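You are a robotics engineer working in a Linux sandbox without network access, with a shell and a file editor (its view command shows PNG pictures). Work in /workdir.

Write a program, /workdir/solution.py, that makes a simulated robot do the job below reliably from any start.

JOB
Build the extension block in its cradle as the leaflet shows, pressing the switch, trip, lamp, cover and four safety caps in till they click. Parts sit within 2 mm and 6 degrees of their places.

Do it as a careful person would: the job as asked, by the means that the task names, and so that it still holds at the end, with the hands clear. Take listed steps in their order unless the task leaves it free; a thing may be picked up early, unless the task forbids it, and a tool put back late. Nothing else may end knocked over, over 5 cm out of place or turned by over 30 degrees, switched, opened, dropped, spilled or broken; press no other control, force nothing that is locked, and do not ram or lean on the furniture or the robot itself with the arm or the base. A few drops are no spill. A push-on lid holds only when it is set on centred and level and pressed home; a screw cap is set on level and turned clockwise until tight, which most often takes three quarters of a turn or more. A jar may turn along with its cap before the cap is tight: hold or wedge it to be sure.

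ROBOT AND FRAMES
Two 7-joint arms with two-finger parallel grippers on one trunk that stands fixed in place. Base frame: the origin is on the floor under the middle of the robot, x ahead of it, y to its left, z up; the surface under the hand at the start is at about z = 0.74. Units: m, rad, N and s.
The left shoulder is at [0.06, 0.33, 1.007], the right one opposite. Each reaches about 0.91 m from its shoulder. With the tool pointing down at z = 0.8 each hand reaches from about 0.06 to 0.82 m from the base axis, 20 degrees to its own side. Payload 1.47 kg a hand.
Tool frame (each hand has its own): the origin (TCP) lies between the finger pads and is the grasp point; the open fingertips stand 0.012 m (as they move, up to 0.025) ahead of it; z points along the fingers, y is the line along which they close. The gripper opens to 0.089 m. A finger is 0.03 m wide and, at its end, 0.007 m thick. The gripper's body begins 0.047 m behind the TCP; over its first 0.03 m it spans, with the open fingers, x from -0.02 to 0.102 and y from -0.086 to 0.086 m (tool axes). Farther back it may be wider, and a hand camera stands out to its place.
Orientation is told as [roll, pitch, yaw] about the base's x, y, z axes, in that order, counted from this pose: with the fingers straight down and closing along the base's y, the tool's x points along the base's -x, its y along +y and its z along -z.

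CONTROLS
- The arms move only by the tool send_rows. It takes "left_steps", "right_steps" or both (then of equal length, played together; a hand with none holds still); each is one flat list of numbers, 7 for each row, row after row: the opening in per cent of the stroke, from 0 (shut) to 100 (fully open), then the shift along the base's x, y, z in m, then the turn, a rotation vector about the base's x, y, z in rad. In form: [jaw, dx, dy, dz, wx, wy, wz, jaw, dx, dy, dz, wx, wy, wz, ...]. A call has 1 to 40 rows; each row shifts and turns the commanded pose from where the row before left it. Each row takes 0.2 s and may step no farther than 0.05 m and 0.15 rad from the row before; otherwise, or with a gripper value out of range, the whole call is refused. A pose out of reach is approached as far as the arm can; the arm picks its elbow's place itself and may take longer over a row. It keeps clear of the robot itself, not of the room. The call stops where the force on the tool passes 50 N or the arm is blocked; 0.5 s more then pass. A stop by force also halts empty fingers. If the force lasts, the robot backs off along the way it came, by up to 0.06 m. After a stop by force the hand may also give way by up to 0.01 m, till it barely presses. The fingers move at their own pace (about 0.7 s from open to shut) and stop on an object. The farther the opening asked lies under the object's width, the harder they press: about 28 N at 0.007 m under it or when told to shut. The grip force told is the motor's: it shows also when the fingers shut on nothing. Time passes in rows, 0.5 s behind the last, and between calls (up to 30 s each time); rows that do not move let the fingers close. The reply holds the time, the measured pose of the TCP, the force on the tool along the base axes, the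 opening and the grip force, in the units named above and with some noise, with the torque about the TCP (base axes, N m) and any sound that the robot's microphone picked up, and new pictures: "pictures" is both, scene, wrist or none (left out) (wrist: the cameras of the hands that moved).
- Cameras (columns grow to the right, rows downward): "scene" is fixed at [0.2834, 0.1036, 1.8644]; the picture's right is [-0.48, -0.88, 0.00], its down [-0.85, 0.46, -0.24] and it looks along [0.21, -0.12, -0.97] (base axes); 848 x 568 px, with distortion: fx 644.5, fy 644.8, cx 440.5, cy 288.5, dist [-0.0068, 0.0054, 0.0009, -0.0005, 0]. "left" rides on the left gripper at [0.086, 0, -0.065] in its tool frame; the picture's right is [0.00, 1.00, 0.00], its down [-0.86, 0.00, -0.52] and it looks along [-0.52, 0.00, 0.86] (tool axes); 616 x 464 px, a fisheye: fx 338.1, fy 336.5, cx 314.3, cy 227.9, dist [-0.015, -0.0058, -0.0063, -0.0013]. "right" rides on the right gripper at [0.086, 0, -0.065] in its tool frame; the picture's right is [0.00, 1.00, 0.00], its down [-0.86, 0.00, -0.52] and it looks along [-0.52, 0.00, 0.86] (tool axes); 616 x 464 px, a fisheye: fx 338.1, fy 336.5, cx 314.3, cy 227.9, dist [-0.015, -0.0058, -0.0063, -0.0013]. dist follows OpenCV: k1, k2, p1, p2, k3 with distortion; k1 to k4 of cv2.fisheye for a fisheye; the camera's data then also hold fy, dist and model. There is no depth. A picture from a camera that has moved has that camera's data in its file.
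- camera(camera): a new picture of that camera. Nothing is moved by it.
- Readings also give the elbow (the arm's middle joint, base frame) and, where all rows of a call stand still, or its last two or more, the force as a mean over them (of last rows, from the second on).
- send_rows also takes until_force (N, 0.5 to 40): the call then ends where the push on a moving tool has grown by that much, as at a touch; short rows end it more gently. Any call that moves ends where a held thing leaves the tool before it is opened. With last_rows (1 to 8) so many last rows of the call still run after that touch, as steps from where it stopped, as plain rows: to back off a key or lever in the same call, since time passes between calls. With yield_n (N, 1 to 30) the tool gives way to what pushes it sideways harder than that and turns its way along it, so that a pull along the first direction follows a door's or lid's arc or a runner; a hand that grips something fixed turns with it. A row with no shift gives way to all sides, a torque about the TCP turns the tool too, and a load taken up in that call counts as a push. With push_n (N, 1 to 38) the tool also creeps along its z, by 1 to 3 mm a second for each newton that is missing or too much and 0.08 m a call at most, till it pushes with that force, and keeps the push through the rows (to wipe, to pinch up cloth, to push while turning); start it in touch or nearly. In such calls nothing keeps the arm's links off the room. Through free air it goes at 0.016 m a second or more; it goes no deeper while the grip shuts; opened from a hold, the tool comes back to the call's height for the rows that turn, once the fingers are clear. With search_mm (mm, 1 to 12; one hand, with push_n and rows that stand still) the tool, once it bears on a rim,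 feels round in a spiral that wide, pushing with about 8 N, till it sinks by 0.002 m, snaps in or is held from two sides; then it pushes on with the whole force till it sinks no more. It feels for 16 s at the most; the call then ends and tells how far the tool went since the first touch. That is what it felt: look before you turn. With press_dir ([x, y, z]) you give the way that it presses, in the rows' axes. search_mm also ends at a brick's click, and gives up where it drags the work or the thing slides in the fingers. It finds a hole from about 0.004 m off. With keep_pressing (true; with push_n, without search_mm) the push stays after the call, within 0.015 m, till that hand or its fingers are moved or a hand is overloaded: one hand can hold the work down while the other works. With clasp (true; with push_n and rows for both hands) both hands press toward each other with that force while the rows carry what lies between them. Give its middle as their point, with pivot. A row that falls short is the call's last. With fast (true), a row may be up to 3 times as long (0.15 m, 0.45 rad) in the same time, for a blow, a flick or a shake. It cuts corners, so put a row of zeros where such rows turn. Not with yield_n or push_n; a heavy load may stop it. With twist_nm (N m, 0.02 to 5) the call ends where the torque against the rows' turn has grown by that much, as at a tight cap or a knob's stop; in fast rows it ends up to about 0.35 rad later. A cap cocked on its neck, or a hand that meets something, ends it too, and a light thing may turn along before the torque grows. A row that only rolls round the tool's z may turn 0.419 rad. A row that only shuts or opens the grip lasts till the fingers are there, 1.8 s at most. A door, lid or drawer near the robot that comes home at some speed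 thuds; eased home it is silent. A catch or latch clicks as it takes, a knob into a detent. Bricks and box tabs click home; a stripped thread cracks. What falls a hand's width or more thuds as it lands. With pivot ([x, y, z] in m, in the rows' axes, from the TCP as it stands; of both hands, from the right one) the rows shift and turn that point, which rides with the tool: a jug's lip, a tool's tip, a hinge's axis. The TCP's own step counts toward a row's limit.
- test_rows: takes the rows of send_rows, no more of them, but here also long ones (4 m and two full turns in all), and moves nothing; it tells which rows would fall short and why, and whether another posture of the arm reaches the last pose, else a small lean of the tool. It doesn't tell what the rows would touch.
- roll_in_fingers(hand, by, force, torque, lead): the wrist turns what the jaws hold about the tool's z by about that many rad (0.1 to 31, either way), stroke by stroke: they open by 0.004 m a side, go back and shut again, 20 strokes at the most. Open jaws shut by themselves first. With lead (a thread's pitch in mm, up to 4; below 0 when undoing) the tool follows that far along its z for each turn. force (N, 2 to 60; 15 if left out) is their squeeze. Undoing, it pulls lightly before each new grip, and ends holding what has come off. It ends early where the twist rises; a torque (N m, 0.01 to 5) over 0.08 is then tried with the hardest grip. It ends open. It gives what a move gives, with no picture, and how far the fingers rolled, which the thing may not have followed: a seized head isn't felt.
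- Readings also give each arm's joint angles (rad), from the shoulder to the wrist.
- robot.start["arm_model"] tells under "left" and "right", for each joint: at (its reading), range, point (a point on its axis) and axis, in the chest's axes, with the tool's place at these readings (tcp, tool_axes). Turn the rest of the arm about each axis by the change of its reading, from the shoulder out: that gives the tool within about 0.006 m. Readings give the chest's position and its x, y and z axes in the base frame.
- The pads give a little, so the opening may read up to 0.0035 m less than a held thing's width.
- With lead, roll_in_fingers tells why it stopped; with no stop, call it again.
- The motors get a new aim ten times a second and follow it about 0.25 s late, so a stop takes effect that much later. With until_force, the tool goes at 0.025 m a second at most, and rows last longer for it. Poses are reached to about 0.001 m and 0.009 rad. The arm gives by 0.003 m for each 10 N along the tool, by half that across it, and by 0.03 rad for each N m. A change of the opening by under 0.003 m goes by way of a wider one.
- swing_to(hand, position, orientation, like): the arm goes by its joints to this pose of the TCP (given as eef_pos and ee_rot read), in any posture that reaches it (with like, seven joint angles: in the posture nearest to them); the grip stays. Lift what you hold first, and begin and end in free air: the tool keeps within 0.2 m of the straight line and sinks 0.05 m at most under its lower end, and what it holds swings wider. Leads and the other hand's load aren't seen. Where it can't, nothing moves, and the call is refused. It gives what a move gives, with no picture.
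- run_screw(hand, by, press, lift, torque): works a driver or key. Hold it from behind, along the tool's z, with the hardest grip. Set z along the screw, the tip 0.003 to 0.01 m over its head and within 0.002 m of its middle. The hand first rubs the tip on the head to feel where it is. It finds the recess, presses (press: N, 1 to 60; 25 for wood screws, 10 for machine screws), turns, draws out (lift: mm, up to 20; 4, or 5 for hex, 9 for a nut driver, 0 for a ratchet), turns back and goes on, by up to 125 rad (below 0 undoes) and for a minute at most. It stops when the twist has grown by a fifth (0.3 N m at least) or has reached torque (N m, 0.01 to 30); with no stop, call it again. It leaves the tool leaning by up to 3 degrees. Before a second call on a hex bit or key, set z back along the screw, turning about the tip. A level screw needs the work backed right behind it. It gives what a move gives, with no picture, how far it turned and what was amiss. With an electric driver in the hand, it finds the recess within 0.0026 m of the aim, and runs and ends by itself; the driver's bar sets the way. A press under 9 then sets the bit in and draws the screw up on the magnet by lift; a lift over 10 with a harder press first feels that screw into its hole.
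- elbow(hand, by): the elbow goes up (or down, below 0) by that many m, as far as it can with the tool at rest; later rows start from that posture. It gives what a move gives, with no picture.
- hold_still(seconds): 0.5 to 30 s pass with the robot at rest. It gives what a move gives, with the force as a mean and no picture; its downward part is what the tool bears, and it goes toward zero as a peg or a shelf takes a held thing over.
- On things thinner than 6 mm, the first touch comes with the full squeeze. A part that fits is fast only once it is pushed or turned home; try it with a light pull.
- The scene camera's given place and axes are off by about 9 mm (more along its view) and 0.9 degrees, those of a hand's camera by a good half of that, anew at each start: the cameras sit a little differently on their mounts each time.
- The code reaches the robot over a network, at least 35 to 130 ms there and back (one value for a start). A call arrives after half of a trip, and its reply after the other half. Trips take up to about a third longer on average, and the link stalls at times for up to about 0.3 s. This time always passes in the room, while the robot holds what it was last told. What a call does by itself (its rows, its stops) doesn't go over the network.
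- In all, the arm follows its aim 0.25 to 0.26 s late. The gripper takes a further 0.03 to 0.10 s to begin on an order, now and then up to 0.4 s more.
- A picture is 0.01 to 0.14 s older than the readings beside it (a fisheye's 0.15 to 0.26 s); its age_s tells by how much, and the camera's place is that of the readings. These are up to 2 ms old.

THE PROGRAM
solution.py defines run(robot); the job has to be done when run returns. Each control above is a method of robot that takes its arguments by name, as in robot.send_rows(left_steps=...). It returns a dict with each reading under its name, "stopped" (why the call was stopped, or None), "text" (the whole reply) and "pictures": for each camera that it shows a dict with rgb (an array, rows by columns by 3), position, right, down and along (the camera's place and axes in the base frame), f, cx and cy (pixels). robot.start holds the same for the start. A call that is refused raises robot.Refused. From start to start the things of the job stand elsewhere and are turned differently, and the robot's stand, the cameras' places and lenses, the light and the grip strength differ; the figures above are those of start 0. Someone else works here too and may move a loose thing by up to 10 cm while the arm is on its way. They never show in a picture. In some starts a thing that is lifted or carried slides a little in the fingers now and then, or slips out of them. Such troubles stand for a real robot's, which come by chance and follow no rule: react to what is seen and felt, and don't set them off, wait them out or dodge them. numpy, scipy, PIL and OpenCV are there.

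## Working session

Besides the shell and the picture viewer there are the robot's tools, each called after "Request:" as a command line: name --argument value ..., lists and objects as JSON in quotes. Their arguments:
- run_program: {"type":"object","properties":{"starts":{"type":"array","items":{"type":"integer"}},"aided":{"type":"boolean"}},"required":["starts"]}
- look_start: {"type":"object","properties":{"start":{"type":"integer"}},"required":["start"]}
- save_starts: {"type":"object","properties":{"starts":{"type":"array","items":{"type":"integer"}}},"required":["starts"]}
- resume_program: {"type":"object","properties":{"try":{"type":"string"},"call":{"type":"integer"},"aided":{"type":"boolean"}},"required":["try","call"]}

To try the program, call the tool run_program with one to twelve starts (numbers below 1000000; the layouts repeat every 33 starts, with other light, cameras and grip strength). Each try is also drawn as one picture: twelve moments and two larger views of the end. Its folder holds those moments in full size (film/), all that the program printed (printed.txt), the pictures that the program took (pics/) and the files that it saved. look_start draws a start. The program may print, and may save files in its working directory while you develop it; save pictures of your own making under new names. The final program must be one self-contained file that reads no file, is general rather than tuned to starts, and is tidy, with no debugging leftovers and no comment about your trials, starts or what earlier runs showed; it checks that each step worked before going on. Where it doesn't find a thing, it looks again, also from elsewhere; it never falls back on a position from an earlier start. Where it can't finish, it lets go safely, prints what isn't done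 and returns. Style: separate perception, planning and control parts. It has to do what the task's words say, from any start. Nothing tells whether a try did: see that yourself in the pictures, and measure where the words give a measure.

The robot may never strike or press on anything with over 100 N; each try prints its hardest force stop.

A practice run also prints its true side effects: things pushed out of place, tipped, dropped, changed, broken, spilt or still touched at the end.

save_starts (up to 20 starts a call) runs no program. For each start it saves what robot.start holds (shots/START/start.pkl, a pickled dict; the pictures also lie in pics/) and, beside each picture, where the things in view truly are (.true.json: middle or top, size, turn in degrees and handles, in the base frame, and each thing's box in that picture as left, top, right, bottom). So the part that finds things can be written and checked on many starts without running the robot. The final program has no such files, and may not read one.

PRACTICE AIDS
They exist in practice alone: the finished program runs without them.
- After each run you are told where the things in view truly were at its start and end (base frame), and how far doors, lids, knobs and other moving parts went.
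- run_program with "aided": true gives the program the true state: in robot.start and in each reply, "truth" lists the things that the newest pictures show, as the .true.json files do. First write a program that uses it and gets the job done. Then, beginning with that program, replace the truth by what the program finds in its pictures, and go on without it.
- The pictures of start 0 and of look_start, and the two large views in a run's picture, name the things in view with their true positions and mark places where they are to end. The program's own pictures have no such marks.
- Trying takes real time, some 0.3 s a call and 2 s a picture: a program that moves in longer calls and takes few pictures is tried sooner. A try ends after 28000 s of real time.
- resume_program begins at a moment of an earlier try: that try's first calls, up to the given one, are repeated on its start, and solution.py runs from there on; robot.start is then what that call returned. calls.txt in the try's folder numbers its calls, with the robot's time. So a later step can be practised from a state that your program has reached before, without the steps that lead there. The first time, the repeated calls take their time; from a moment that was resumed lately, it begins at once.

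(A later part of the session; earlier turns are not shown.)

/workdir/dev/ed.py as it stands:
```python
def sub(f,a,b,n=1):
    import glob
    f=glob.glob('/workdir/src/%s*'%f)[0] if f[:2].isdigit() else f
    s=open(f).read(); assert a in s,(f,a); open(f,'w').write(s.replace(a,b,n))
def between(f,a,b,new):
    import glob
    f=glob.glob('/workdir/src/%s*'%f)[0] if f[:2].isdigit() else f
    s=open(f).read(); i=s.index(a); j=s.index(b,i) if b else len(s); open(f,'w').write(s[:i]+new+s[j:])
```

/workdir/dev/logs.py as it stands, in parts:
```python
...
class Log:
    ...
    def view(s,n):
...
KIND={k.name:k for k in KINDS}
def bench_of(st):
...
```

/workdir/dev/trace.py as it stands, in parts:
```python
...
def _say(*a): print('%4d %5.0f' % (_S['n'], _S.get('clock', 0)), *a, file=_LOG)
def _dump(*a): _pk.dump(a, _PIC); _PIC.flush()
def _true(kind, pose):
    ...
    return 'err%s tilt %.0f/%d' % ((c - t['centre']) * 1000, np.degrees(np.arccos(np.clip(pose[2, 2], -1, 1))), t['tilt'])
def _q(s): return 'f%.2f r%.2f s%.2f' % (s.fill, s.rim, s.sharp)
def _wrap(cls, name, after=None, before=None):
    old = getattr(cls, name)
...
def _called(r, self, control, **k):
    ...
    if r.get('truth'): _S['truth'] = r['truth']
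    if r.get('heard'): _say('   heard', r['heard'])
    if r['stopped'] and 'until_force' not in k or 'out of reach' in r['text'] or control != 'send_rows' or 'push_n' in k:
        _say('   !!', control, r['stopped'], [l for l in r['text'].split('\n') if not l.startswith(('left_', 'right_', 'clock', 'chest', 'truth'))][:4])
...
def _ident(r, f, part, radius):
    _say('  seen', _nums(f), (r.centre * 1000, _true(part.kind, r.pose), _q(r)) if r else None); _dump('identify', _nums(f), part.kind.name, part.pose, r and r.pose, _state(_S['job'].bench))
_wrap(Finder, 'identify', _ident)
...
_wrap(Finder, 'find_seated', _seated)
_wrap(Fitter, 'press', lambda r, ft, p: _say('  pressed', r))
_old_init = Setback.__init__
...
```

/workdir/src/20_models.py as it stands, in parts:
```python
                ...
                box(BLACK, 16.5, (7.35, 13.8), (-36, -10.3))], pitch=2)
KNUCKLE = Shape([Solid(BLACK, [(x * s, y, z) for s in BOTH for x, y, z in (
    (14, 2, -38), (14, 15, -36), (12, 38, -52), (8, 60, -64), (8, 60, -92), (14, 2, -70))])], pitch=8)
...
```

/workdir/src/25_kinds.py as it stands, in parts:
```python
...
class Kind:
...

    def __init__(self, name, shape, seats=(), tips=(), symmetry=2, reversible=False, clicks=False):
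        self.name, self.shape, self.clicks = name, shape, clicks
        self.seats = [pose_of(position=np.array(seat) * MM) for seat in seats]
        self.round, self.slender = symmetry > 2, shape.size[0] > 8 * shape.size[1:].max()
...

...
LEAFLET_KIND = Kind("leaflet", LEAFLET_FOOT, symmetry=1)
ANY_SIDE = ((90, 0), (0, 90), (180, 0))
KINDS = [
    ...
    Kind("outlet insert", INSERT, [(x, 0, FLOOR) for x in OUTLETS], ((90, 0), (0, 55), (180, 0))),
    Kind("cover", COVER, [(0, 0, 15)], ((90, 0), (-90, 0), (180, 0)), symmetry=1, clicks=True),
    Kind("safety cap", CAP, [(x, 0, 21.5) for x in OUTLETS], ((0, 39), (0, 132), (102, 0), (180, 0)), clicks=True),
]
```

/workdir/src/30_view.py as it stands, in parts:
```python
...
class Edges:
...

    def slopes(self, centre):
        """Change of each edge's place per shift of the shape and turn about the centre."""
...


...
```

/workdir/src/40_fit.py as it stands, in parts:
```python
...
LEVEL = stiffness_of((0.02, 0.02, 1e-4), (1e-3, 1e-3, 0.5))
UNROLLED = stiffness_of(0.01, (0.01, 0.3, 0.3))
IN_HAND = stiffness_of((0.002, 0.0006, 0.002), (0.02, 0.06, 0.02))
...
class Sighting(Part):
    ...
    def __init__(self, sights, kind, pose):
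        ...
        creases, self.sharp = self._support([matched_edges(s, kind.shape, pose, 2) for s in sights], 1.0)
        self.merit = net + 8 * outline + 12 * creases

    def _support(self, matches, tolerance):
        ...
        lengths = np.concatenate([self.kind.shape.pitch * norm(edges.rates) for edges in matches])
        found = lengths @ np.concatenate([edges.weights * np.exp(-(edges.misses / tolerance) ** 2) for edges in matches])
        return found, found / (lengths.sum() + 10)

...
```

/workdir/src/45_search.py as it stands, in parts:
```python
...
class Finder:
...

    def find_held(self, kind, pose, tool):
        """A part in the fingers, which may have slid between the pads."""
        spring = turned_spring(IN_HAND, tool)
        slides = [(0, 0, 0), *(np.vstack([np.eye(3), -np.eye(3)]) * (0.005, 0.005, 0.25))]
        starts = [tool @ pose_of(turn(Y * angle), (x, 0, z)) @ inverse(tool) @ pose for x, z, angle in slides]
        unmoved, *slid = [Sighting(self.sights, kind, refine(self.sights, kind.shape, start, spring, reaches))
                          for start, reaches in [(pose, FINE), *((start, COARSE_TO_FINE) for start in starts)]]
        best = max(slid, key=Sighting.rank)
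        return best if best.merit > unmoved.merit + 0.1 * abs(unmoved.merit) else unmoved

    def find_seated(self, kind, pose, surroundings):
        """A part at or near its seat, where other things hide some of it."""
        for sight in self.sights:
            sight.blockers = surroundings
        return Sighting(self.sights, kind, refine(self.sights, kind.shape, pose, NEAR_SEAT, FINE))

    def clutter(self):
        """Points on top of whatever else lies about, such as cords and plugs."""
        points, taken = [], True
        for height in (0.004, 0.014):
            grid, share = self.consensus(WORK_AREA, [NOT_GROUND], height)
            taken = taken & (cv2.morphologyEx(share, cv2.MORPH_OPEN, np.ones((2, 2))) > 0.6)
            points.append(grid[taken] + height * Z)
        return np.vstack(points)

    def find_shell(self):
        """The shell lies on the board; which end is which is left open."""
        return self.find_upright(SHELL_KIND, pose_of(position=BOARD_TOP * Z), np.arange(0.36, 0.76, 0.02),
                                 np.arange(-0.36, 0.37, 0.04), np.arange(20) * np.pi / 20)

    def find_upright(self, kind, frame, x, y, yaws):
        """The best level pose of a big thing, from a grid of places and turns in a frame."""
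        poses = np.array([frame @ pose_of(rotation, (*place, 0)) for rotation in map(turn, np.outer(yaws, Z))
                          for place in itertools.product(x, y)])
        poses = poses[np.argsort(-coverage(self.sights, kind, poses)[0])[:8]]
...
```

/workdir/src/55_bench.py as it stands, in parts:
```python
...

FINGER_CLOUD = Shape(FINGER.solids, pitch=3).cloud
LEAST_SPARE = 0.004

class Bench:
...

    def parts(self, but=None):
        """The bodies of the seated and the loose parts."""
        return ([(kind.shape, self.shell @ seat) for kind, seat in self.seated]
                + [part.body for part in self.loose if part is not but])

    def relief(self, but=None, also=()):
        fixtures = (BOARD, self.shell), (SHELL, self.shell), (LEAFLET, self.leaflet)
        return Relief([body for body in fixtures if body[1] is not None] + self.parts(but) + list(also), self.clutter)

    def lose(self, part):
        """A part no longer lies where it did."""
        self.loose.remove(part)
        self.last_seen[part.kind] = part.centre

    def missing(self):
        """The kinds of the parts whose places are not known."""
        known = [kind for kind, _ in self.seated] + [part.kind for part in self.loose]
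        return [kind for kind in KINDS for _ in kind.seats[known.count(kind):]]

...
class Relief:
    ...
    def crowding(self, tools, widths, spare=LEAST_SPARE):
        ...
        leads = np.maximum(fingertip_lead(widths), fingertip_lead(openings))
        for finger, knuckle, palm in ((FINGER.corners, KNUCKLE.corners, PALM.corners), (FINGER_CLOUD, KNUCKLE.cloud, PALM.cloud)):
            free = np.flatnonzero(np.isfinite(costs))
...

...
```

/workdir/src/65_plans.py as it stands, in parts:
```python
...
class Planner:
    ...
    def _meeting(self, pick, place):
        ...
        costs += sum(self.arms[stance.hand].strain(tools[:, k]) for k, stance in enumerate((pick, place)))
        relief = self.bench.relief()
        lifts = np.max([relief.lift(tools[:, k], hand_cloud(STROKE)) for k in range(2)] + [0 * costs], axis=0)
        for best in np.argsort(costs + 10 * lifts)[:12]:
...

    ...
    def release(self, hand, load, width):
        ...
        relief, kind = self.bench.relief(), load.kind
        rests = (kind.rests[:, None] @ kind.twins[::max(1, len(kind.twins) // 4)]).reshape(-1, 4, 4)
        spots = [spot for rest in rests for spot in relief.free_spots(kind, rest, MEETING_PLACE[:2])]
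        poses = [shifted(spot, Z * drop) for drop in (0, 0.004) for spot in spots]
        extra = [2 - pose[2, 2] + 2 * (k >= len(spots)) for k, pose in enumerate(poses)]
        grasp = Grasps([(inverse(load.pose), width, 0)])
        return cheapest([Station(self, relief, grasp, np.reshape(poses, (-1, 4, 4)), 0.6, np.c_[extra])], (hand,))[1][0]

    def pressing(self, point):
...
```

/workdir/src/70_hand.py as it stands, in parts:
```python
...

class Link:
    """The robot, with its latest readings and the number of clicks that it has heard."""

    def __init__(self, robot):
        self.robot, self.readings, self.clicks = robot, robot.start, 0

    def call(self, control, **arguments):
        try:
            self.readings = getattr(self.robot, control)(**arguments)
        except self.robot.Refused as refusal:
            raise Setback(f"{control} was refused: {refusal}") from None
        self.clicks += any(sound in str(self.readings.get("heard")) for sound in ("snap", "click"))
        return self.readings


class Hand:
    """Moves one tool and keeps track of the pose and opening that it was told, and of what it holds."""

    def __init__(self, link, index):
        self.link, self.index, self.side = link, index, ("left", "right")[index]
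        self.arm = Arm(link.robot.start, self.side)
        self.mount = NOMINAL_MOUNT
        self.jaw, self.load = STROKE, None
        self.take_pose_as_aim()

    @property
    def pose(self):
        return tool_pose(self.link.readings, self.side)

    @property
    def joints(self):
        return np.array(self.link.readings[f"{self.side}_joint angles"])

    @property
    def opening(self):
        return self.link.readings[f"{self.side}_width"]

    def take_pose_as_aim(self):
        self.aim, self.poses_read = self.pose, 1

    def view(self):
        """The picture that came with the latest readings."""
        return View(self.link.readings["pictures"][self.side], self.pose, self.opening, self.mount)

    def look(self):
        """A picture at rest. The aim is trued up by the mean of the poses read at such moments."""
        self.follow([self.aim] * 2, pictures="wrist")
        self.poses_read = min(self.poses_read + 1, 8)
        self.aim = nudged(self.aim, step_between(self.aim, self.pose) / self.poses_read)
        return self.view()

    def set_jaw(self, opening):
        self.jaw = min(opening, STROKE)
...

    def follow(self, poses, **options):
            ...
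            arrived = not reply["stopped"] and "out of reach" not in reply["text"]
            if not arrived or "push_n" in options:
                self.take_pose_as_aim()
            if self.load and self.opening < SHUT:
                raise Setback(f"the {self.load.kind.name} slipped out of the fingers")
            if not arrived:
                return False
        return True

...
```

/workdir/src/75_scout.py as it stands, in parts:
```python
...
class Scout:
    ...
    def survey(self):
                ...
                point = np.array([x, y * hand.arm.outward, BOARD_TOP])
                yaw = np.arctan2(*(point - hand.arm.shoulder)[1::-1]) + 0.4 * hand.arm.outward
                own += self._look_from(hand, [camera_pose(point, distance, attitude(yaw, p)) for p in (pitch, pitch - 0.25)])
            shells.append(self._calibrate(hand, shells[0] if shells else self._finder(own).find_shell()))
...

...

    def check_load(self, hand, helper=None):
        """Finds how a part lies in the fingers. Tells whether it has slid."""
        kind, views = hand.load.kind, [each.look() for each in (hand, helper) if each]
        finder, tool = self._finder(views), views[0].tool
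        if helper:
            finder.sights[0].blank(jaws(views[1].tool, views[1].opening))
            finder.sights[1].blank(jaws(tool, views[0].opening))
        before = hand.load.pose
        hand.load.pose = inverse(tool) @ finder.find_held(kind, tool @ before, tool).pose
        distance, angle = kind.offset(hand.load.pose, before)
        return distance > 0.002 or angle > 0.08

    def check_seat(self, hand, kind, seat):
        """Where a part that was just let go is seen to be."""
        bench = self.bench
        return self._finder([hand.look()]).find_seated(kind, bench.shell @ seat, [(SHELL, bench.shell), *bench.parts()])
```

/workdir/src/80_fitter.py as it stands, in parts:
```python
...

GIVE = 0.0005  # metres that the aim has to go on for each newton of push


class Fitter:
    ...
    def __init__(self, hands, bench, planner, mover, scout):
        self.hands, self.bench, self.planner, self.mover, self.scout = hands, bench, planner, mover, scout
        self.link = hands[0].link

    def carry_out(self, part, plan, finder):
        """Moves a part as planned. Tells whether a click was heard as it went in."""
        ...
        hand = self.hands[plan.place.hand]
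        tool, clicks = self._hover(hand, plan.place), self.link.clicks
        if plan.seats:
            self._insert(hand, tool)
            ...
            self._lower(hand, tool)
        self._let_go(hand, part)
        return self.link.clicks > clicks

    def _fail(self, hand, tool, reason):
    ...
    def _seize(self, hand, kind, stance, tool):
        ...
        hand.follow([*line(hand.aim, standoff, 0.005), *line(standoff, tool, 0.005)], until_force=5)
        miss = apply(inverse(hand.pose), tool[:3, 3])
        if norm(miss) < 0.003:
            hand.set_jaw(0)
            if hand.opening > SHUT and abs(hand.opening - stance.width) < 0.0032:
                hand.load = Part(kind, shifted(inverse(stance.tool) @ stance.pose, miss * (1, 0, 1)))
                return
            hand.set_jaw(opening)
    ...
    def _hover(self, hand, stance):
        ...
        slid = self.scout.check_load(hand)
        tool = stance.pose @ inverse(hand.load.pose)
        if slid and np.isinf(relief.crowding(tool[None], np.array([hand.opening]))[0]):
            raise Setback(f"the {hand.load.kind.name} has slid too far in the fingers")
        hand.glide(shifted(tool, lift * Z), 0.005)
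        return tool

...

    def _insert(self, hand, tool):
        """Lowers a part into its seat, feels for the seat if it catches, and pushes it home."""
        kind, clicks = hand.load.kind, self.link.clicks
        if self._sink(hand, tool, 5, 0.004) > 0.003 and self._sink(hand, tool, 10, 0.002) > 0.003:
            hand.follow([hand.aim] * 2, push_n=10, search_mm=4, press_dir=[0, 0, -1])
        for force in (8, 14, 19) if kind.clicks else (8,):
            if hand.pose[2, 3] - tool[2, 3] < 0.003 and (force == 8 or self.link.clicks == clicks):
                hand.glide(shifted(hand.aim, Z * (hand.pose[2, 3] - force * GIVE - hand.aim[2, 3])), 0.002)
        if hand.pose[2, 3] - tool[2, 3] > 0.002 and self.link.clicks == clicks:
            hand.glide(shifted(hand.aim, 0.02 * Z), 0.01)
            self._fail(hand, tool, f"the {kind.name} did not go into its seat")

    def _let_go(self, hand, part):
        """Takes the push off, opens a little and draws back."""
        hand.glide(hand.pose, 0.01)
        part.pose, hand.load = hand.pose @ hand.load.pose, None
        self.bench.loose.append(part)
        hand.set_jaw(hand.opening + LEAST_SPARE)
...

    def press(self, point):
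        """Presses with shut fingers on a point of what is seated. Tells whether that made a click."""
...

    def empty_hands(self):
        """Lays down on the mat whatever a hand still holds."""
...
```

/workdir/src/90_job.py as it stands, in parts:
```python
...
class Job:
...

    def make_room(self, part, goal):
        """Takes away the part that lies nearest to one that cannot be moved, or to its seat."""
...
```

View /workdir/v/a4.png

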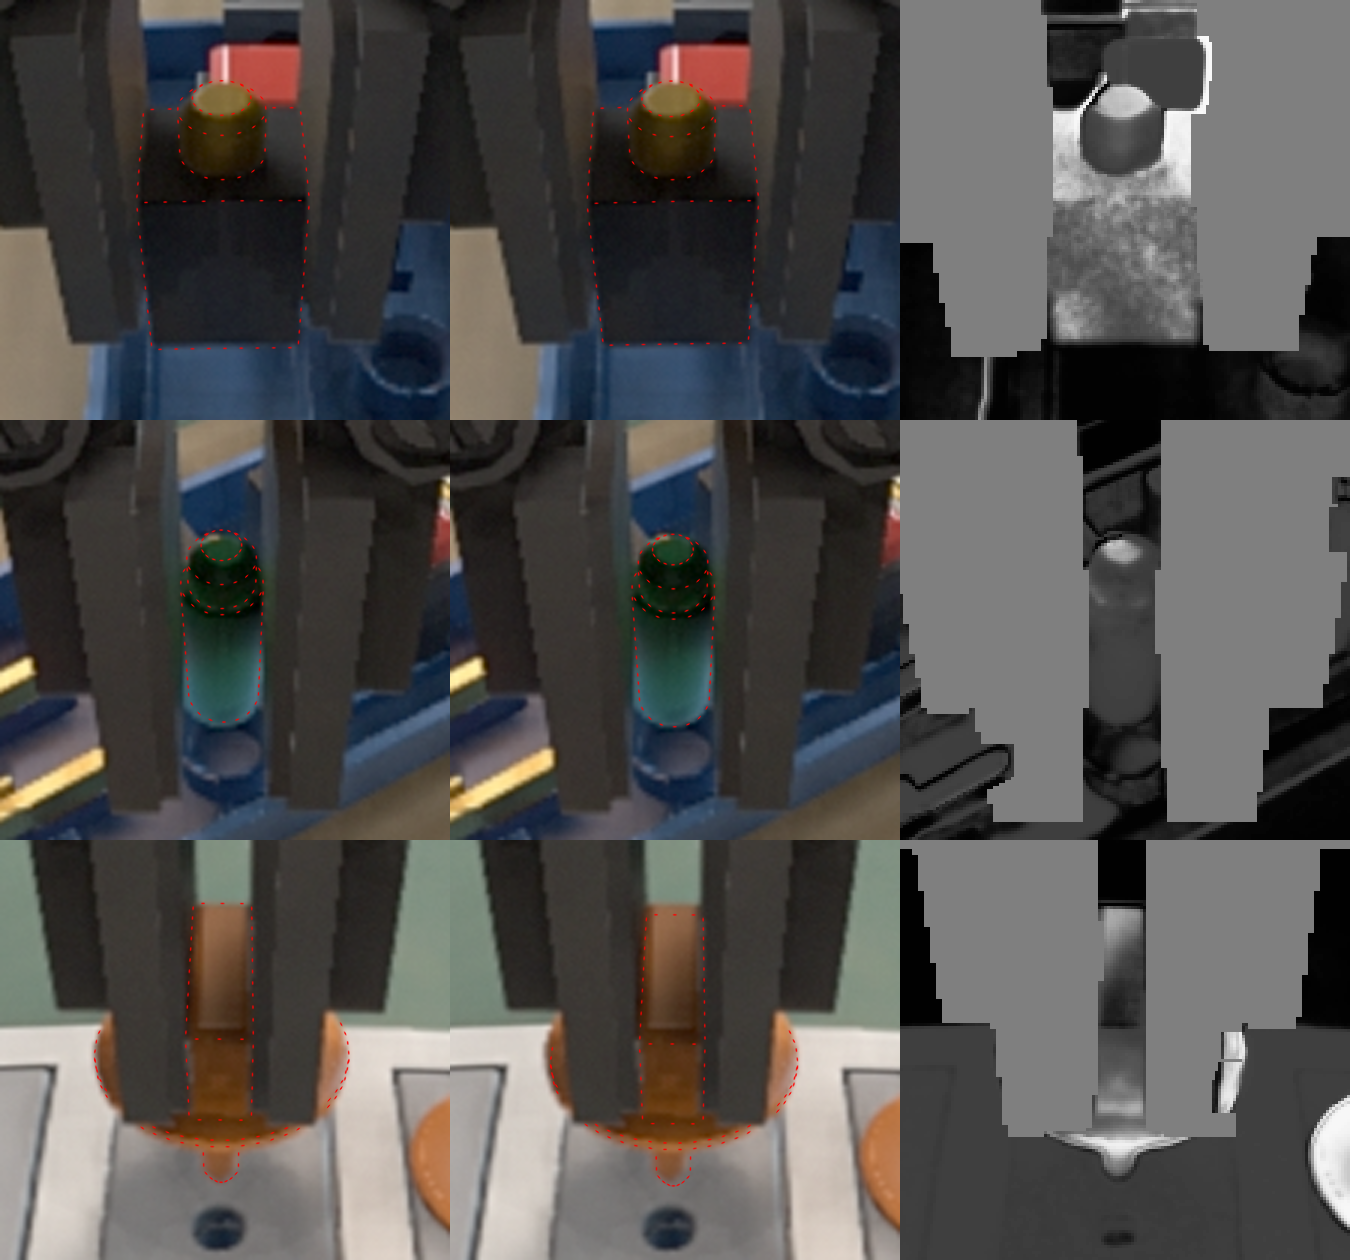

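```bash
cd /workdir; cp -r src src_v1; python - <<'EOF'
exec(open('dev/ed.py').read())
# --- models: collision shape of a finger
sub('55', "FINGER_CLOUD = Shape(FINGER.solids, pitch=3).cloud\n", "")
sub('20', "KNUCKLE = Shape(", """FINGER_BULK = Shape([*FINGER.solids[:2], box(BLACK, 16.5, (7.35, 14), (-36, -6.4))], pitch=3)
KNUCKLE = Shape(""")
sub('55', "((FINGER.corners, KNUCKLE.corners, PALM.corners), (FINGER_CLOUD, KNUCKLE.cloud, PALM.cloud))",
          "((FINGER_BULK.corners, KNUCKLE.corners, PALM.corners), (FINGER_BULK.cloud, KNUCKLE.cloud, PALM.cloud))")
# --- kinds: where to press
sub('25', "symmetry=2, reversible=False, clicks=False):\n        self.name, self.shape, self.clicks = name, shape, clicks\n",
          "symmetry=2, reversible=False, clicks=False, press_at=(0,)):\n        self.name, self.shape, self.clicks = name, shape, clicks\n"
          "        self.press_points = np.array([(x * MM, 0, shape.high[2]) for x in press_at])\n")
sub('25', """    Kind("cover", COVER, [(0, 0, 15)], ((90, 0), (-90, 0), (180, 0)), symmetry=1, clicks=True),
""", "    COVER_KIND,\n")
sub('25', "ANY_SIDE = (", """COVER_KIND = Kind("cover", COVER, [(0, 0, 15)], ((90, 0), (-90, 0), (180, 0)), symmetry=1, clicks=True, press_at=(-115, 122))
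ANY_SIDE = (""")
# --- fit
sub('40', "UNROLLED =", "PLANAR = stiffness_of((0.02, 0.02, 1e-6), (1e-5, 1e-5, 0.1))\nUNROLLED =")
sub('30', "    def slopes(self, centre):", '''    def found(self, tolerance):
        """For each edge point, from 0 to 1: how surely the picture shows it in place."""
        return self.weights * np.exp(-(self.misses / tolerance) ** 2)

    def slopes(self, centre):''')
sub('40', "np.concatenate([edges.weights * np.exp(-(edges.misses / tolerance) ** 2) for edges in matches])", "np.concatenate([edges.found(tolerance) for edges in matches])")
sub('40', "        self.merit = net + 8 * outline + 12 * creases\n", "        self.edges = 8 * outline + 12 * creases\n        self.merit = net + self.edges\n")
between('45', "    def find_held(", "    def clutter(", '''    def find_held(self, kind, pose, tool):
        """A part in the fingers, which may have slid between the pads. It lies in their shade, so edges alone count."""
        spring = turned_spring(IN_HAND, tool)
        slides = [(0, 0, 0), *(np.vstack([np.eye(3), -np.eye(3)]) * (0.005, 0.005, 0.25))]
        starts = [tool @ pose_of(turn(Y * angle), (x, 0, z)) @ inverse(tool) @ pose for x, z, angle in slides]
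        unmoved, *slid = [Sighting(self.sights, kind, refine(self.sights, kind.shape, start, spring, reaches))
                          for start, reaches in [(pose, FINE), *((start, COARSE_TO_FINE) for start in starts)]]
        best = max(slid, key=lambda sighting: sighting.edges)
        return best if best.edges > 1.2 * unmoved.edges else unmoved

    def _hide_behind(self, bodies):
        for sight in self.sights:
            sight.blockers = bodies

    def find_seated(self, kind, pose, surroundings):
        """A part at or near its seat, where other things hide some of it."""
        self._hide_behind(surroundings)
        return Sighting(self.sights, kind, refine(self.sights, kind.shape, pose, NEAR_SEAT, FINE))

    def follow(self, shape, pose, surroundings):
        """A big level thing that may have shifted: its pose, how many of its edge points were found, and their share."""
        def fitted(start):
            fit = refine(self.sights, shape, start, PLANAR, FINE)
            found = np.concatenate([matched_edges(sight, shape, fit, 2).found(1.0) for sight in self.sights])
            return fit, found.sum(), found.sum() / (len(found) + 1)

        self._hide_behind(surroundings)
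        fits = [fitted(pose)]
        if fits[0][2] < 0.62:
            rough = refine(self.sights, shape, pose, PLANAR, (20, 12, 8, 4))
            fits += [fitted(shifted(rough, 0.0013 * way)) for way in (0, X, -X, Y, -Y)]
        return max(fits, key=lambda fit: fit[1])

''')
# --- bench
between('55', "    def parts(self", "    def relief(", '''    def parts(self, but=None):
        """The bodies of the seated and the loose parts, but for one part or seat."""
        return ([(kind.shape, self.shell @ seat) for kind, seat in self.seated if seat is not but]
                + [part.body for part in self.loose if part is not but])

    @property
    def covered(self):
        return any(kind is COVER_KIND for kind, _ in self.seated)

    def seat(self, part, seat):
        self.loose.remove(part)
        self.seated.append((part.kind, seat))

    def unseat(self, kind, seat):
        self.seated = [entry for entry in self.seated if entry[1] is not seat]
        self.loose.append(Part(kind, self.shell @ seat))

''')
# --- hand
between('70', "class Link:", "class Hand:", '''class Link:
    """The robot, with its latest readings and how many latches it has heard take and let go."""

    def __init__(self, robot):
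        self.robot, self.readings = robot, robot.start
        self.clicks = self.pops = 0

    def call(self, control, **arguments):
        try:
            self.readings = getattr(self.robot, control)(**arguments)
        except self.robot.Refused as refusal:
            raise Setback(f"{control} was refused: {refusal}") from None
        sounds = str(self.readings.get("heard"))
        self.clicks += sounds.count("snap") + sounds.count("click")
        self.pops += sounds.count("pop")
        return self.readings


''')
sub('70', "        self.jaw, self.load = STROKE, None\n        self.take_pose_as_aim()\n", "        self.aim, self.jaw, self.load = self.pose, STROKE, None\n")
between('70', "    def take_pose_as_aim(", "    def set_jaw(", '''    def look(self):
        """A picture at rest. The pose that is read with it keeps the aim from drifting."""
        self.follow([self.aim] * 2, pictures="wrist")
        miss = step_between(self.aim, self.pose)
        self.aim = nudged(self.aim, miss * (1 if norm(miss[:3]) > 0.004 else 0.1))
        return View(self.link.readings["pictures"][self.side], self.pose, self.opening, self.mount)

''')
sub('70', """            if not arrived or "push_n" in options:
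                self.take_pose_as_aim()
""", """            if not arrived:
                self.aim = self.pose
""")
sub('70', "        self.take_pose_as_aim()\n", "        self.aim = self.pose\n")
# --- scout
sub('75', "+ 0.4 * hand.arm.outward\n", "+ self.heading * hand.arm.outward\n")
between('75', "    def check_load(", None, '''    def check_load(self, hand, helper=None):
        """Finds how a part lies in the fingers, and trues up the shell behind it. Tells whether the part has slid."""
        load, views = hand.load, [each.look() for each in (hand, helper) if each]
        finder, tool = self._finder(views), views[0].tool
        if helper:
            finder.sights[0].blank(jaws(views[1].tool, views[1].opening))
            finder.sights[1].blank(jaws(tool, views[0].opening))
        seen = inverse(tool) @ finder.find_held(load.kind, tool @ load.pose, tool).pose
        slid = norm(apply(seen, load.kind.shape.corners) - apply(load.pose, load.kind.shape.corners)).max() > 0.0025
        load.pose = nudged(load.pose, step_between(load.pose, seen) * (1 if slid else 0.5))
        if not helper:
            self._track(finder, [(load.kind.shape, tool @ load.pose)])
        return slid

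    def _outside(self):
        """What shows of the block, with its place in the shell's frame."""
        return (COVER, COVER_KIND.seats[0]) if self.bench.covered else (SHELL, np.eye(4))

    def _track(self, finder, also=()):
        """Trues up the shell's pose, since the board can slide. Tells whether the block was made out."""
        bench, (shape, place) = self.bench, self._outside()
        others = [body for body in bench.parts() if body[0] is not shape]
        pose, found, share = finder.follow(shape, bench.shell @ place, [*others, *also])
        if found < 100 or share < 0.52:
            return False
        step = step_between(bench.shell, pose @ inverse(place))
        bench.shell = nudged(bench.shell, step * (1 - 1 / (1 + found / 400 + (norm(step[:3]) / 0.0009) ** 4)))
        return True

    def _sits(self, finder, kind, seat):
        goal = self.bench.shell @ seat
        sighting = finder.find_seated(kind, goal, [(SHELL, self.bench.shell), *self.bench.parts(but=seat)])
        distance, angle = kind.offset(sighting.pose, goal)
        return sighting.sharp > 0.5 and distance < 0.002 and angle < 0.11

    def check_seat(self, kind, seat):
        """Whether a part is seen in its seat by the hand that has just left it, or else from two other sides."""
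        views = [min(self.hands, key=self.mover.parked).look()]
        for again in (False, True):
            if again:
                views = self._look_at(kind.centre(self.bench.shell @ seat), 0.15 + 0.25 * kind.shape.size[0])
            finder = self._finder(views)
            if views and self._track(finder) and self._sits(finder, kind, seat):
                return True
        return False

    def audit(self):
        """Looks the block over from end to end. Gives those of its unlatched parts that are not seen in their seats."""
        bench = self.bench
        finder = self._finder([view for x in (-0.08, 0.05) for view in self._look_at(apply(bench.shell, x * X + 0.02 * Z), 0.17)])
        if not (finder.sights and self._track(finder)):
            self._find_block()
            raise Setback("the block was not where it had been")
        return [(kind, seat) for kind, seat in bench.seated
                if not (bench.covered or kind.clicks or kind.slender or self._sits(finder, kind, seat))]

    def _find_block(self):
        """Looks for a block that has been moved a good way."""
        bench, (shape, place) = self.bench, self._outside()
        views, steps = self._look_at(bench.shell[:3, 3], 0.3), np.arange(-0.12, 0.13, 0.02)
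        finder = Finder([Evidence(view) for view in views], None)
        pose = finder.find_upright(COVER_KIND if bench.covered else SHELL_KIND, bench.shell @ place, steps, steps, 4 * steps)
        if views and finder.follow(shape, pose, ())[2] > 0.35:
            bench.shell = finder.follow(shape, pose, ())[0] @ inverse(place)


''')
# --- fitter
sub('80', "GIVE = 0.0005  # metres that the aim has to go on for each newton of push\n",
 "GIVE = 0.0005  # metres that the aim has to go on for each newton of push\nPROBES = [0, *(0.0012 * way for way in (X, -X, Y, -Y)), *(0.0015 * (s * X + t * Y) for s in BOTH for t in BOTH)]\n")
sub('80', """        miss = apply(inverse(hand.pose), tool[:3, 3])
        if norm(miss) < 0.003:
            hand.set_jaw(0)
            if hand.opening > SHUT and abs(hand.opening - stance.width) < 0.0032:
                hand.load = Part(kind, shifted(inverse(stance.tool) @ stance.pose, miss * (1, 0, 1)))
""", """        if norm(step_between(hand.pose, tool)[:3]) < 0.003:
            hand.set_jaw(0)
            if hand.opening > SHUT and abs(hand.opening - stance.width) < 0.0032:
                miss = apply(inverse(hand.pose), tool[:3, 3])
                hand.load = Part(kind, shifted(inverse(stance.tool) @ stance.pose, miss * (1, 0, 1)))
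""")
sub('80', """        relief = self.bench.relief()
        lift = max(0.02,""", """        relief, shell = self.bench.relief(), self.bench.shell
        lift = max(0.022,""")
sub('80', """        tool = stance.pose @ inverse(hand.load.pose)
        if slid and np.isinf(relief.crowding(tool[None], np.array([hand.opening]))[0]):
            raise Setback(f"the {hand.load.kind.name} has slid too far in the fingers")
""", """        tool = stance.pose @ inverse(hand.load.pose)
        if slid and np.isinf(relief.crowding(tool[None], np.array([hand.opening]))[0]):
            raise Setback(f"the {hand.load.kind.name} has slid too far in the fingers")
        tool = self.bench.shell @ inverse(shell) @ tool
""")
between('80', "    def _insert(", "    def _let_go(", '''    def _insert(self, hand, tool):
        """Lowers a part into its seat and pushes it home. Where it catches, it is lifted and tried a little aside."""
        kind, clicks = hand.load.kind, self.link.clicks
        for probe in PROBES:
            if probe is not PROBES[0]:
                lifted = shifted(hand.aim, 0.004 * Z)
                hand.follow([lifted, shifted(tool, probe + Z * (lifted[2, 3] - tool[2, 3]))])
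            if self._sink(hand, tool, 5, 0.004) < 0.003 or self._sink(hand, tool, 10, 0.002) < 0.003:
                for force in (8, 14, 19) if kind.clicks else (8,):
                    if force == 8 or self.link.clicks == clicks:
                        hand.glide(shifted(hand.aim, Z * (hand.pose[2, 3] - force * GIVE - hand.aim[2, 3])), 0.002)
            if hand.pose[2, 3] - tool[2, 3] < 0.002 or self.link.clicks > clicks:
                return
        hand.glide(shifted(hand.aim, 0.02 * Z), 0.01)
        self._fail(hand, tool, f"the {kind.name} did not go into its seat")

''')
between('80', "    def press(", "    def empty_hands(", '''    def press(self, kind, seat):
        """Presses with shut fingers on a part that lies in its seat. Tells whether that made a click."""
        clicks = self.link.clicks
        for point in apply(self.bench.shell @ seat, kind.press_points):
            stance = self.planner.pressing(point)
            if stance:
                hand, tool = self.hands[stance.hand], shifted(stance.tool, -PRESS_GAP * Z)
                self.mover.travel(hand, shifted(tool, 0.015 * Z), 0)
                self._sink(hand, tool, 16 if kind.clicks else 6, 0.002)
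                hand.glide(shifted(tool, 0.03 * Z), 0.01)
        return self.link.clicks > clicks

''')
# --- planner: last resort for letting go
between('65', "        rests = (kind.rests[:, None] @ kind.twins[::max", "        grasp = Grasps([(inverse(load.pose)", '''        rests = (kind.rests[:, None] @ kind.twins[::max(1, len(kind.twins) // 4)]).reshape(-1, 4, 4)
        hanging = pose_of(TOOL_DOWN) @ load.pose
        hanging = shifted(hanging, -np.r_[kind.centre(hanging)[:2], apply(hanging, kind.shape.corners)[:, 2].min()])
        options = [(shifted(spot, Z * drop), 2 - spot[2, 2] + 500 * drop + 10 * (rest is hanging)) for rest in (*rests, hanging)
                   for spot in relief.free_spots(kind, rest, MEETING_PLACE[:2]) for drop in (0, 0.004)]
        poses, extra = [pose for pose, _ in options], [cost for _, cost in options]
''')
# --- job
between('90', "    def __init__(self, robot):", "    def make_room(", '''    def __init__(self, robot):
        self.link = Link(robot)
        self.hands = [Hand(self.link, index) for index in range(2)]
        self.bench = Bench()
        self.planner = Planner(self.bench, [hand.arm for hand in self.hands])
        self.mover = Mover(self.hands, self.bench, self.planner)
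        self.scout = Scout(self.hands, self.bench, self.mover)
        self.fitter = Fitter(self.hands, self.bench, self.planner, self.mover, self.scout)
        self.pressed, self.audit_due = [], False

    def remaining(self):
        return [(kind, seat) for kind in KINDS for seat in kind.seats
                if not any(seat is taken for _, taken in self.bench.seated)]

    def work(self):
        self.persist(self.scout.survey)
        while self.remaining():
            self.audit_due = self.remaining()[0][0] is COVER_KIND
            self.persist(lambda: self.advance(*self.remaining()[0]))

    def persist(self, step):
        """Repeats a step until it is done; after a setback the hands are emptied and the looks come from elsewhere."""
        for _ in range(ATTEMPTS):
            try:
                self.fitter.empty_hands()
                if step() is not False:
                    self.scout.heading = 0.4
                    return
            except Setback as setback:
                print(f"Trying again: {setback}.")
                self.scout.heading += 1.3
                self.audit_due |= self.fitter.meddled
        raise Setback("too many attempts at one step")

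    def advance(self, kind, seat):
        """Takes a part one move nearer to a seat. Tells whether it is home."""
        if self.audit_due and not self.audit():
            return False
        bench, goal = self.bench, self.bench.shell @ seat
        if not any(part.kind is kind for part in bench.loose):
            self.scout.search(kind)
        part = max((part for part in bench.loose if part.kind is kind),
                   key=lambda part: part.centre[1] + 2 * kind.overlaps(goal, part.pose))
        finder = self.scout.inspect(part)
        distance, angle = kind.offset(part.pose, goal)
        if distance < 0.004 and angle < 0.2 and not any(seat is other for other in self.pressed):
            self.pressed.append(seat)
            return self.accept(part, seat, self.fitter.press(kind, seat))
        plan = self.planner.plan(part, seat)
        if plan is None:
            self.make_room(part, goal)
            return False
        clicked = self.fitter.carry_out(part, plan, finder)
        return plan.seats and self.accept(part, seat, clicked or kind.clicks and self.fitter.press(kind, seat))

    def accept(self, part, seat, clicked):
        """A part counts as done once it has clicked or is seen in its seat."""
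        self.bench.seat(part, seat)
        if not (self.scout.check_seat(part.kind, seat) or clicked):
            self.bench.unseat(part.kind, seat)
            raise Setback(f"the {part.kind.name} is not seen in its seat")
        if self.link.pops:
            self.link.pops = 0
            for kind, taken in self.bench.seated:
                if kind.clicks:
                    self.fitter.press(kind, taken)
        return True

    def audit(self):
        """Tells whether all that was put in is still in place; what is not has to be done again."""
        upset = [entry for entry in self.scout.audit() if not self.scout.check_seat(*entry)]
        for kind, seat in upset:
            self.bench.unseat(kind, seat)
        self.audit_due = self.fitter.meddled = False
        return not upset

''')
sub('80', "        self.link = hands[0].link\n", "        self.link = hands[0].link\n        self.meddled = False  # whether a part has been over the block and did not end in its seat\n")
sub('80', """        tool, clicks = self._hover(hand, plan.place), self.link.clicks
""", """        self.meddled = plan.seats
        tool, clicks = self._hover(hand, plan.place), self.link.clicks
""")
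sub('80', """        self._let_go(hand, part)
        return self.link""", """        self._let_go(hand, part)
        self.meddled = False
        return self.link""")
# --- trace
sub('dev/trace.py', "_wrap(Fitter, 'press', lambda r, ft, p: _say('  pressed', r))", """_wrap(Fitter, 'press', lambda r, ft, k, s: _say('  pressed', k.name, r))
_wrap(Finder, 'follow', lambda r, f, shape, pose, sur: _say('  block', _nums(f), (r[0][:2, 3] - pose[:2, 3]) * 1000, 'yaw %.1f n %.0f share %.2f' % (turn_between(pose, r[0])[2] * 1000, r[1], r[2])))
_wrap(Scout, 'audit', lambda r, sc: _say('  audit', [k.name for k, _ in r]))
def _followed(r, h, poses, **k):
    d = step_between(h.aim, h.pose); _dump('call', _S['n'], h.index, h.aim, h.pose, _force(h), h.opening, h.jaw, len(poses), k, h.link.readings['stopped'], h.link.readings['text'] if not r else None)
_wrap(Hand, 'follow', _followed)""")
sub('dev/trace.py', "    if r.get('heard'): _say('   heard', r['heard'])", """    if r.get('heard'): _say('   heard', r['heard'])
    if r['stopped'] and 'until_force' in k and 'push on' not in r['stopped'] and 'touch' not in r['stopped']: _say('   ?', r['stopped'][:110])""")
sub('dev/trace.py', "    if r['stopped'] and 'until_force' not in k or 'out of reach' in r['text'] or control != 'send_rows' or 'push_n' in k:", "    if r['stopped'] and 'until_force' not in k or 'out of reach' in r['text'] or control != 'send_rows':")
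sub('dev/trace.py', "def _q(s): return 'f%.2f r%.2f s%.2f' % (s.fill, s.rim, s.sharp)", "def _q(s): return 'f%.2f r%.2f s%.2f' % (s.fill, s.rim, s.sharp)\ndef _v(a): return '[' + ' '.join('%.1f' % x for x in a) + ']'")
sub('dev/trace.py', "_say('  seen', _nums(f), (r.centre * 1000, _true(part.kind, r.pose), _q(r)) if r else None)", "_say('  seen', _nums(f), *((_v(r.centre * 1000), _true(part.kind, r.pose), _q(r)) if r else [None]))")
EOF
cat > dev/a3.py <<'EOF'
exec(open('/workdir/dev/logs.py').read())
for run in sys.argv[1:]:
    L=Log(run); cur=None
    for r in L.recs:
        if r[0] not in('held','seat'): continue
        st=r[-1]; b=bench_of(st); k=KIND[r[2]]; v=L.view(r[1][0])
        if cur is None: cur=b.shell
        sh0=b.shell; b.shell=cur; sc=Scout([],b,None); f=sc._finder([v]); t=time.time()
        old=f.follow; out=[]
        def fol(*a): out.append(old(*a)); return out[-1]
        f.follow=fol
        at=apply(inverse(sh0),k.centre(r[3]))*(1,1,0)
        if r[0]=='seat':
            seat=min(k.seats,key=lambda s:norm(s[:2,3]-at[:2])); b.seated.append((k,seat)); ok=sc._track(f); fs=f.find_seated; ss=[]
            def g(*a): ss.append(fs(*a)); return ss[-1]
            f.find_seated=g; sits=sc._sits(f,k,seat); s=ss[0]; d,a=k.offset(s.pose,b.shell@seat); extra='%s %.1f %.1f f%.2f r%.2f s%.2f'%(sits,d*1000,np.degrees(a),s.fill,s.rim,s.sharp)
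        else: ok=sc._track(f,[(k.shape,r[5])]); extra=''
        raw=out[0][0]@inverse(sc._outside()[1])
        print(r[0],r[1],k.name[:8],ok,'n %4.0f share %.2f'%out[0][1:],'raw',(apply(raw,at)-apply(sh0,at))[:2].round(4)*1000,'now',(apply(b.shell,at)-apply(sh0,at))[:2].round(4)*1000,'%.1fs'%(time.time()-t),extra)
        cur=b.shell
EOF
python dev/a3.py 014_start19 > v/o1.txt & python dev/a3.py 014_start6 > v/o2.txt; wait; cat v/o1.txt; grep -v 'held.*cover' v/o2.txt
```

```text
held [22] contact  True n  427 share 0.73 raw [0.1 0. ] now [0.1 0. ] 0.2s 
seat [23] contact  True n  503 share 0.68 raw [-0.3  0.5] now [-0.1  0.3] 1.4s True 1.0 0.9 f0.44 r0.57 s0.85
held [27] contact  True n  351 share 0.64 raw [-0.2  0.8] now [-0.2  0.6] 0.1s 
seat [28] contact  True n  398 share 0.66 raw [ 0.5 -0.2] now [ 0.4 -0. ] 0.2s True 0.7 0.9 f0.75 r0.70 s0.82
held [32] terminal True n  422 share 0.59 raw [ 0.3 -0. ] now [ 0.4 -0. ] 1.2s 
held [33] terminal True n  135 share 0.70 raw [-0.7  0.4] now [-0.4  0.3] 0.2s 
held [37] terminal True n  332 share 0.74 raw [-0.9  0.2] now [-0.7  0.3] 0.1s 
seat [38] terminal True n  345 share 0.74 raw [-0.7  0.1] now [-0.7  0.2] 1.0s True 0.9 0.9 f0.37 r0.72 s0.74
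held [42] cord ent True n  527 share 0.76 raw [-0.7 -0.1] now [-0.7  0. ] 0.1s 
seat [43] cord ent True n  561 share 0.73 raw [-0.2  0.6] now [-0.4  0.4] 0.9s True 0.3 2.6 f0.61 r0.48 s0.70
held [47] switch True n  606 share 0.75 raw [-0.4  0.4] now [-0.4  0.4] 0.2s 
seat [48] switch True n  635 share 0.70 raw [-1.1  0.6] now [-0.8  0.5] 1.1s True 0.6 1.2 f0.35 r0.71 s0.75
held [52] trip True n  311 share 0.68 raw [-0.8  0.3] now [-0.8  0.5] 0.1s 
seat [53] trip True n  341 share 0.69 raw [-0.4  0.5] now [-0.6  0.5] 1.0s True 0.9 0.9 f0.07 r0.46 s0.70
held [57] lamp True n  585 share 0.74 raw [-0.4  0.4] now [-0.5  0.4] 0.2s 
seat [58] lamp True n  674 share 0.75 raw [ 0.1 -0.2] now [-0.1 -0.1] 1.1s True 0.5 1.2 f-0.01 r0.40 s0.62
held [62] outlet i True n  439 share 0.68 raw [-0.  -0.4] now [-0.  -0.2] 0.2s 
seat [63] outlet i True n  503 share 0.67 raw [-0.   0.2] now [-0.  0.] 1.2s True 0.8 1.3 f0.70 r0.69 s0.73
held [67] outlet i True n  374 share 0.67 raw [0.3 0.1] now [0.1 0. ] 0.2s 
seat [68] outlet i True n  356 share 0.68 raw [0.2 0.1] now [0.2 0.1] 0.2s True 0.8 0.6 f0.65 r0.87 s0.77
held [75] outlet i True n  377 share 0.69 raw [ 0.1 -0.1] now [ 0.2 -0. ] 0.2s 
seat [76] outlet i True n  349 share 0.71 raw [-0.6  0.2] now [-0.2  0.1] 0.3s True 1.1 1.0 f0.52 r0.86 s0.74
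held [86] outlet i True n  177 share 0.68 raw [-0.3 -0.1] now [-0.2  0. ] 0.1s 
seat [87] outlet i True n  181 share 0.73 raw [-0.3  0.2] now [-0.2  0.1] 0.2s True 0.9 0.3 f0.83 r0.90 s0.82
held [91] cover False n   71 share 0.69 raw [-0.7  0.4] now [-0.2  0.1] 0.2s 
seat [92] cover True n  301 share 0.70 raw [-0.1 -0.4] now [-0.2 -0.1] 2.5s True 0.4 0.4 f0.87 r0.75 s0.82
held [96] safety c True n  420 share 0.83 raw [0.2 0. ] now [ 0.1 -0.1] 0.1s 
seat [97] safety c True n  437 share 0.85 raw [0.2 0.6] now [0.1 0.4] 1.1s True 0.9 1.0 f0.68 r0.81 s0.70
held [101] safety c True n  386 share 0.76 raw [-0.1  0.4] now [-0.   0.4] 0.1s 
seat [102] safety c True n  412 share 0.78 raw [-0.1 -0. ] now [-0.   0.2] 0.1s True 0.9 1.0 f0.70 r0.80 s0.72
held [106] safety c True n  363 share 0.80 raw [-0.1 -0.1] now [-0.1  0. ] 0.1s 
seat [107] safety c True n  418 share 0.84 raw [ 0.1 -0.3] now [ 0.  -0.1] 0.1s True 0.7 2.9 f0.75 r0.89 s0.64
held [111] safety c True n  314 share 0.79 raw [ 0.2 -0.1] now [ 0.1 -0.1] 0.1s 
seat [112] safety c True n  360 share 0.85 raw [0.2 0.3] now [0.2 0.1] 0.2s True 1.1 0.5 f0.75 r0.80 s0.67
held [22] contact  True n  359 share 0.67 raw [ 0.  -0.2] now [ 0.  -0.1] 0.2s 
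seat [23] contact  True n  410 share 0.62 raw [ 0.8 -0.2] now [ 0.5 -0.1] 2.2s True 0.6 0.5 f0.52 r0.63 s0.80
held [27] contact  True n  349 share 0.72 raw [ 0.6 -0.1] now [ 0.6 -0.1] 0.2s 
seat [28] contact  True n  427 share 0.71 raw [-0.  -0.2] now [ 0.2 -0.2] 0.3s True 0.5 1.3 f0.37 r0.46 s0.74
held [32] terminal True n  395 share 0.54 raw [0.  0.3] now [0.2 0.1] 1.1s 
held [33] terminal False n   24 share 0.95 raw [-0.6 -1.2] now [-0.1  0.4] 0.1s 
held [37] terminal True n  315 share 0.71 raw [-1.3 -0.4] now [-1.  -0.3] 0.6s 
seat [38] terminal True n  331 share 0.69 raw [-1.7 -0.4] now [-1.3 -0.3] 1.4s True 0.9 1.0 f0.35 r0.74 s0.67
held [42] cord ent True n  458 share 0.71 raw [-1.4 -0.6] now [-1.4 -0.5] 0.1s 
seat [43] cord ent True n  531 share 0.73 raw [-1.2 -0.9] now [-1.3 -0.7] 1.1s True 0.5 1.8 f0.59 r0.54 s0.75
held [47] switch True n  514 share 0.71 raw [-0.9 -1. ] now [-1.  -0.9] 0.2s 
seat [48] switch True n  574 share 0.69 raw [-1.  -0.4] now [-1.  -0.6] 1.1s True 0.6 0.6 f0.08 r0.52 s0.61
held [52] trip True n  279 share 0.64 raw [-1.3 -0.6] now [-1.1 -0.6] 0.1s 
seat [53] trip True n  315 share 0.63 raw [-1.1 -0.3] now [-1.1 -0.5] 0.8s True 0.8 1.0 f0.05 r0.48 s0.65
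held [57] lamp True n  579 share 0.71 raw [-0.8 -0.5] now [-0.9 -0.4] 0.2s 
seat [58] lamp True n  662 share 0.69 raw [-0.9  0.2] now [-0.9 -0. ] 1.0s True 0.7 1.3 f0.01 r0.54 s0.50
held [62] outlet i True n  386 share 0.61 raw [-1.   0.1] now [-0.9  0. ] 1.1s 
seat [63] outlet i True n  483 share 0.62 raw [-0.8  0.1] now [-0.9  0. ] 2.2s True 1.0 1.2 f0.60 r0.69 s0.82
held [67] outlet i True n  377 share 0.65 raw [-0.8 -0. ] now [-0.8  0. ] 0.2s 
seat [68] outlet i True n  350 share 0.65 raw [-0.9  0.3] now [-0.8  0.1] 0.2s True 1.1 0.8 f0.52 r0.83 s0.74
held [72] outlet i True n  354 share 0.66 raw [-0.8  0.1] now [-0.7  0.1] 0.2s 
seat [73] outlet i True n  319 share 0.67 raw [-2.2  0.5] now [-2.   0.5] 1.3s True 0.9 0.8 f0.47 r0.79 s0.75
held [77] outlet i True n  101 share 0.66 raw [-2.4  0.4] now [-2.   0.4] 0.1s 
seat [78] outlet i False n   57 share 0.44 raw [-8.1  3.4] now [-2.   0.4] 0.8s False 0.7 1.5 f0.24 r0.32 s0.35
seat [111] cover True n  305 share 0.62 raw [-6.   4.2] now [-6.   4.2] 3.1s False 2.2 0.3 f0.65 r0.53 s0.82
held [115] safety c True n  368 share 0.66 raw [-5.3  2. ] now [-5.3  2. ] 0.1s 
seat [116] safety c True n  424 share 0.79 raw [-5.5  1.6] now [-5.4  1.8] 1.1s True 1.2 0.8 f0.69 r0.80 s0.68
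held [120] safety c True n  328 share 0.63 raw [-5.6  1.8] now [-5.6  1.8] 0.1s 
seat [121] safety c True n  398 share 0.76 raw [-5.9  1.6] now [-5.8  1.7] 0.1s True 1.3 1.0 f0.66 r0.79 s0.69
held [125] safety c True n  395 share 0.86 raw [-6.2  1. ] now [-6.1  1.2] 0.1s 
seat [126] safety c True n  418 share 0.84 raw [-6.7  1. ] now [-6.4  1.1] 0.2s True 1.2 2.0 f0.66 r0.73 s0.71
held [130] safety c True n  335 share 0.86 raw [-7.4  1.1] now [-7.   1.1] 0.1s 
held [131] safety c True n  205 share 0.90 raw [-6.2  2.7] now [-6.5  2.2] 0.1s 
held [135] safety c True n  283 share 0.76 raw [-6.9  0.9] now [-6.9  1.1] 0.1s 
held [136] safety c True n  150 share 0.89 raw [-5.9  3.4] now [-6.2  2.7] 0.1s 
held [140] safety c True n  314 share 0.86 raw [-7.1  0.5] now [-7.1  0.7] 0.1s 
seat [141] safety c True n  341 share 0.84 raw [-6.5  1.1] now [-6.8  0.9] 0.1s True 1.1 0.8 f0.75 r0.81 s0.73
```

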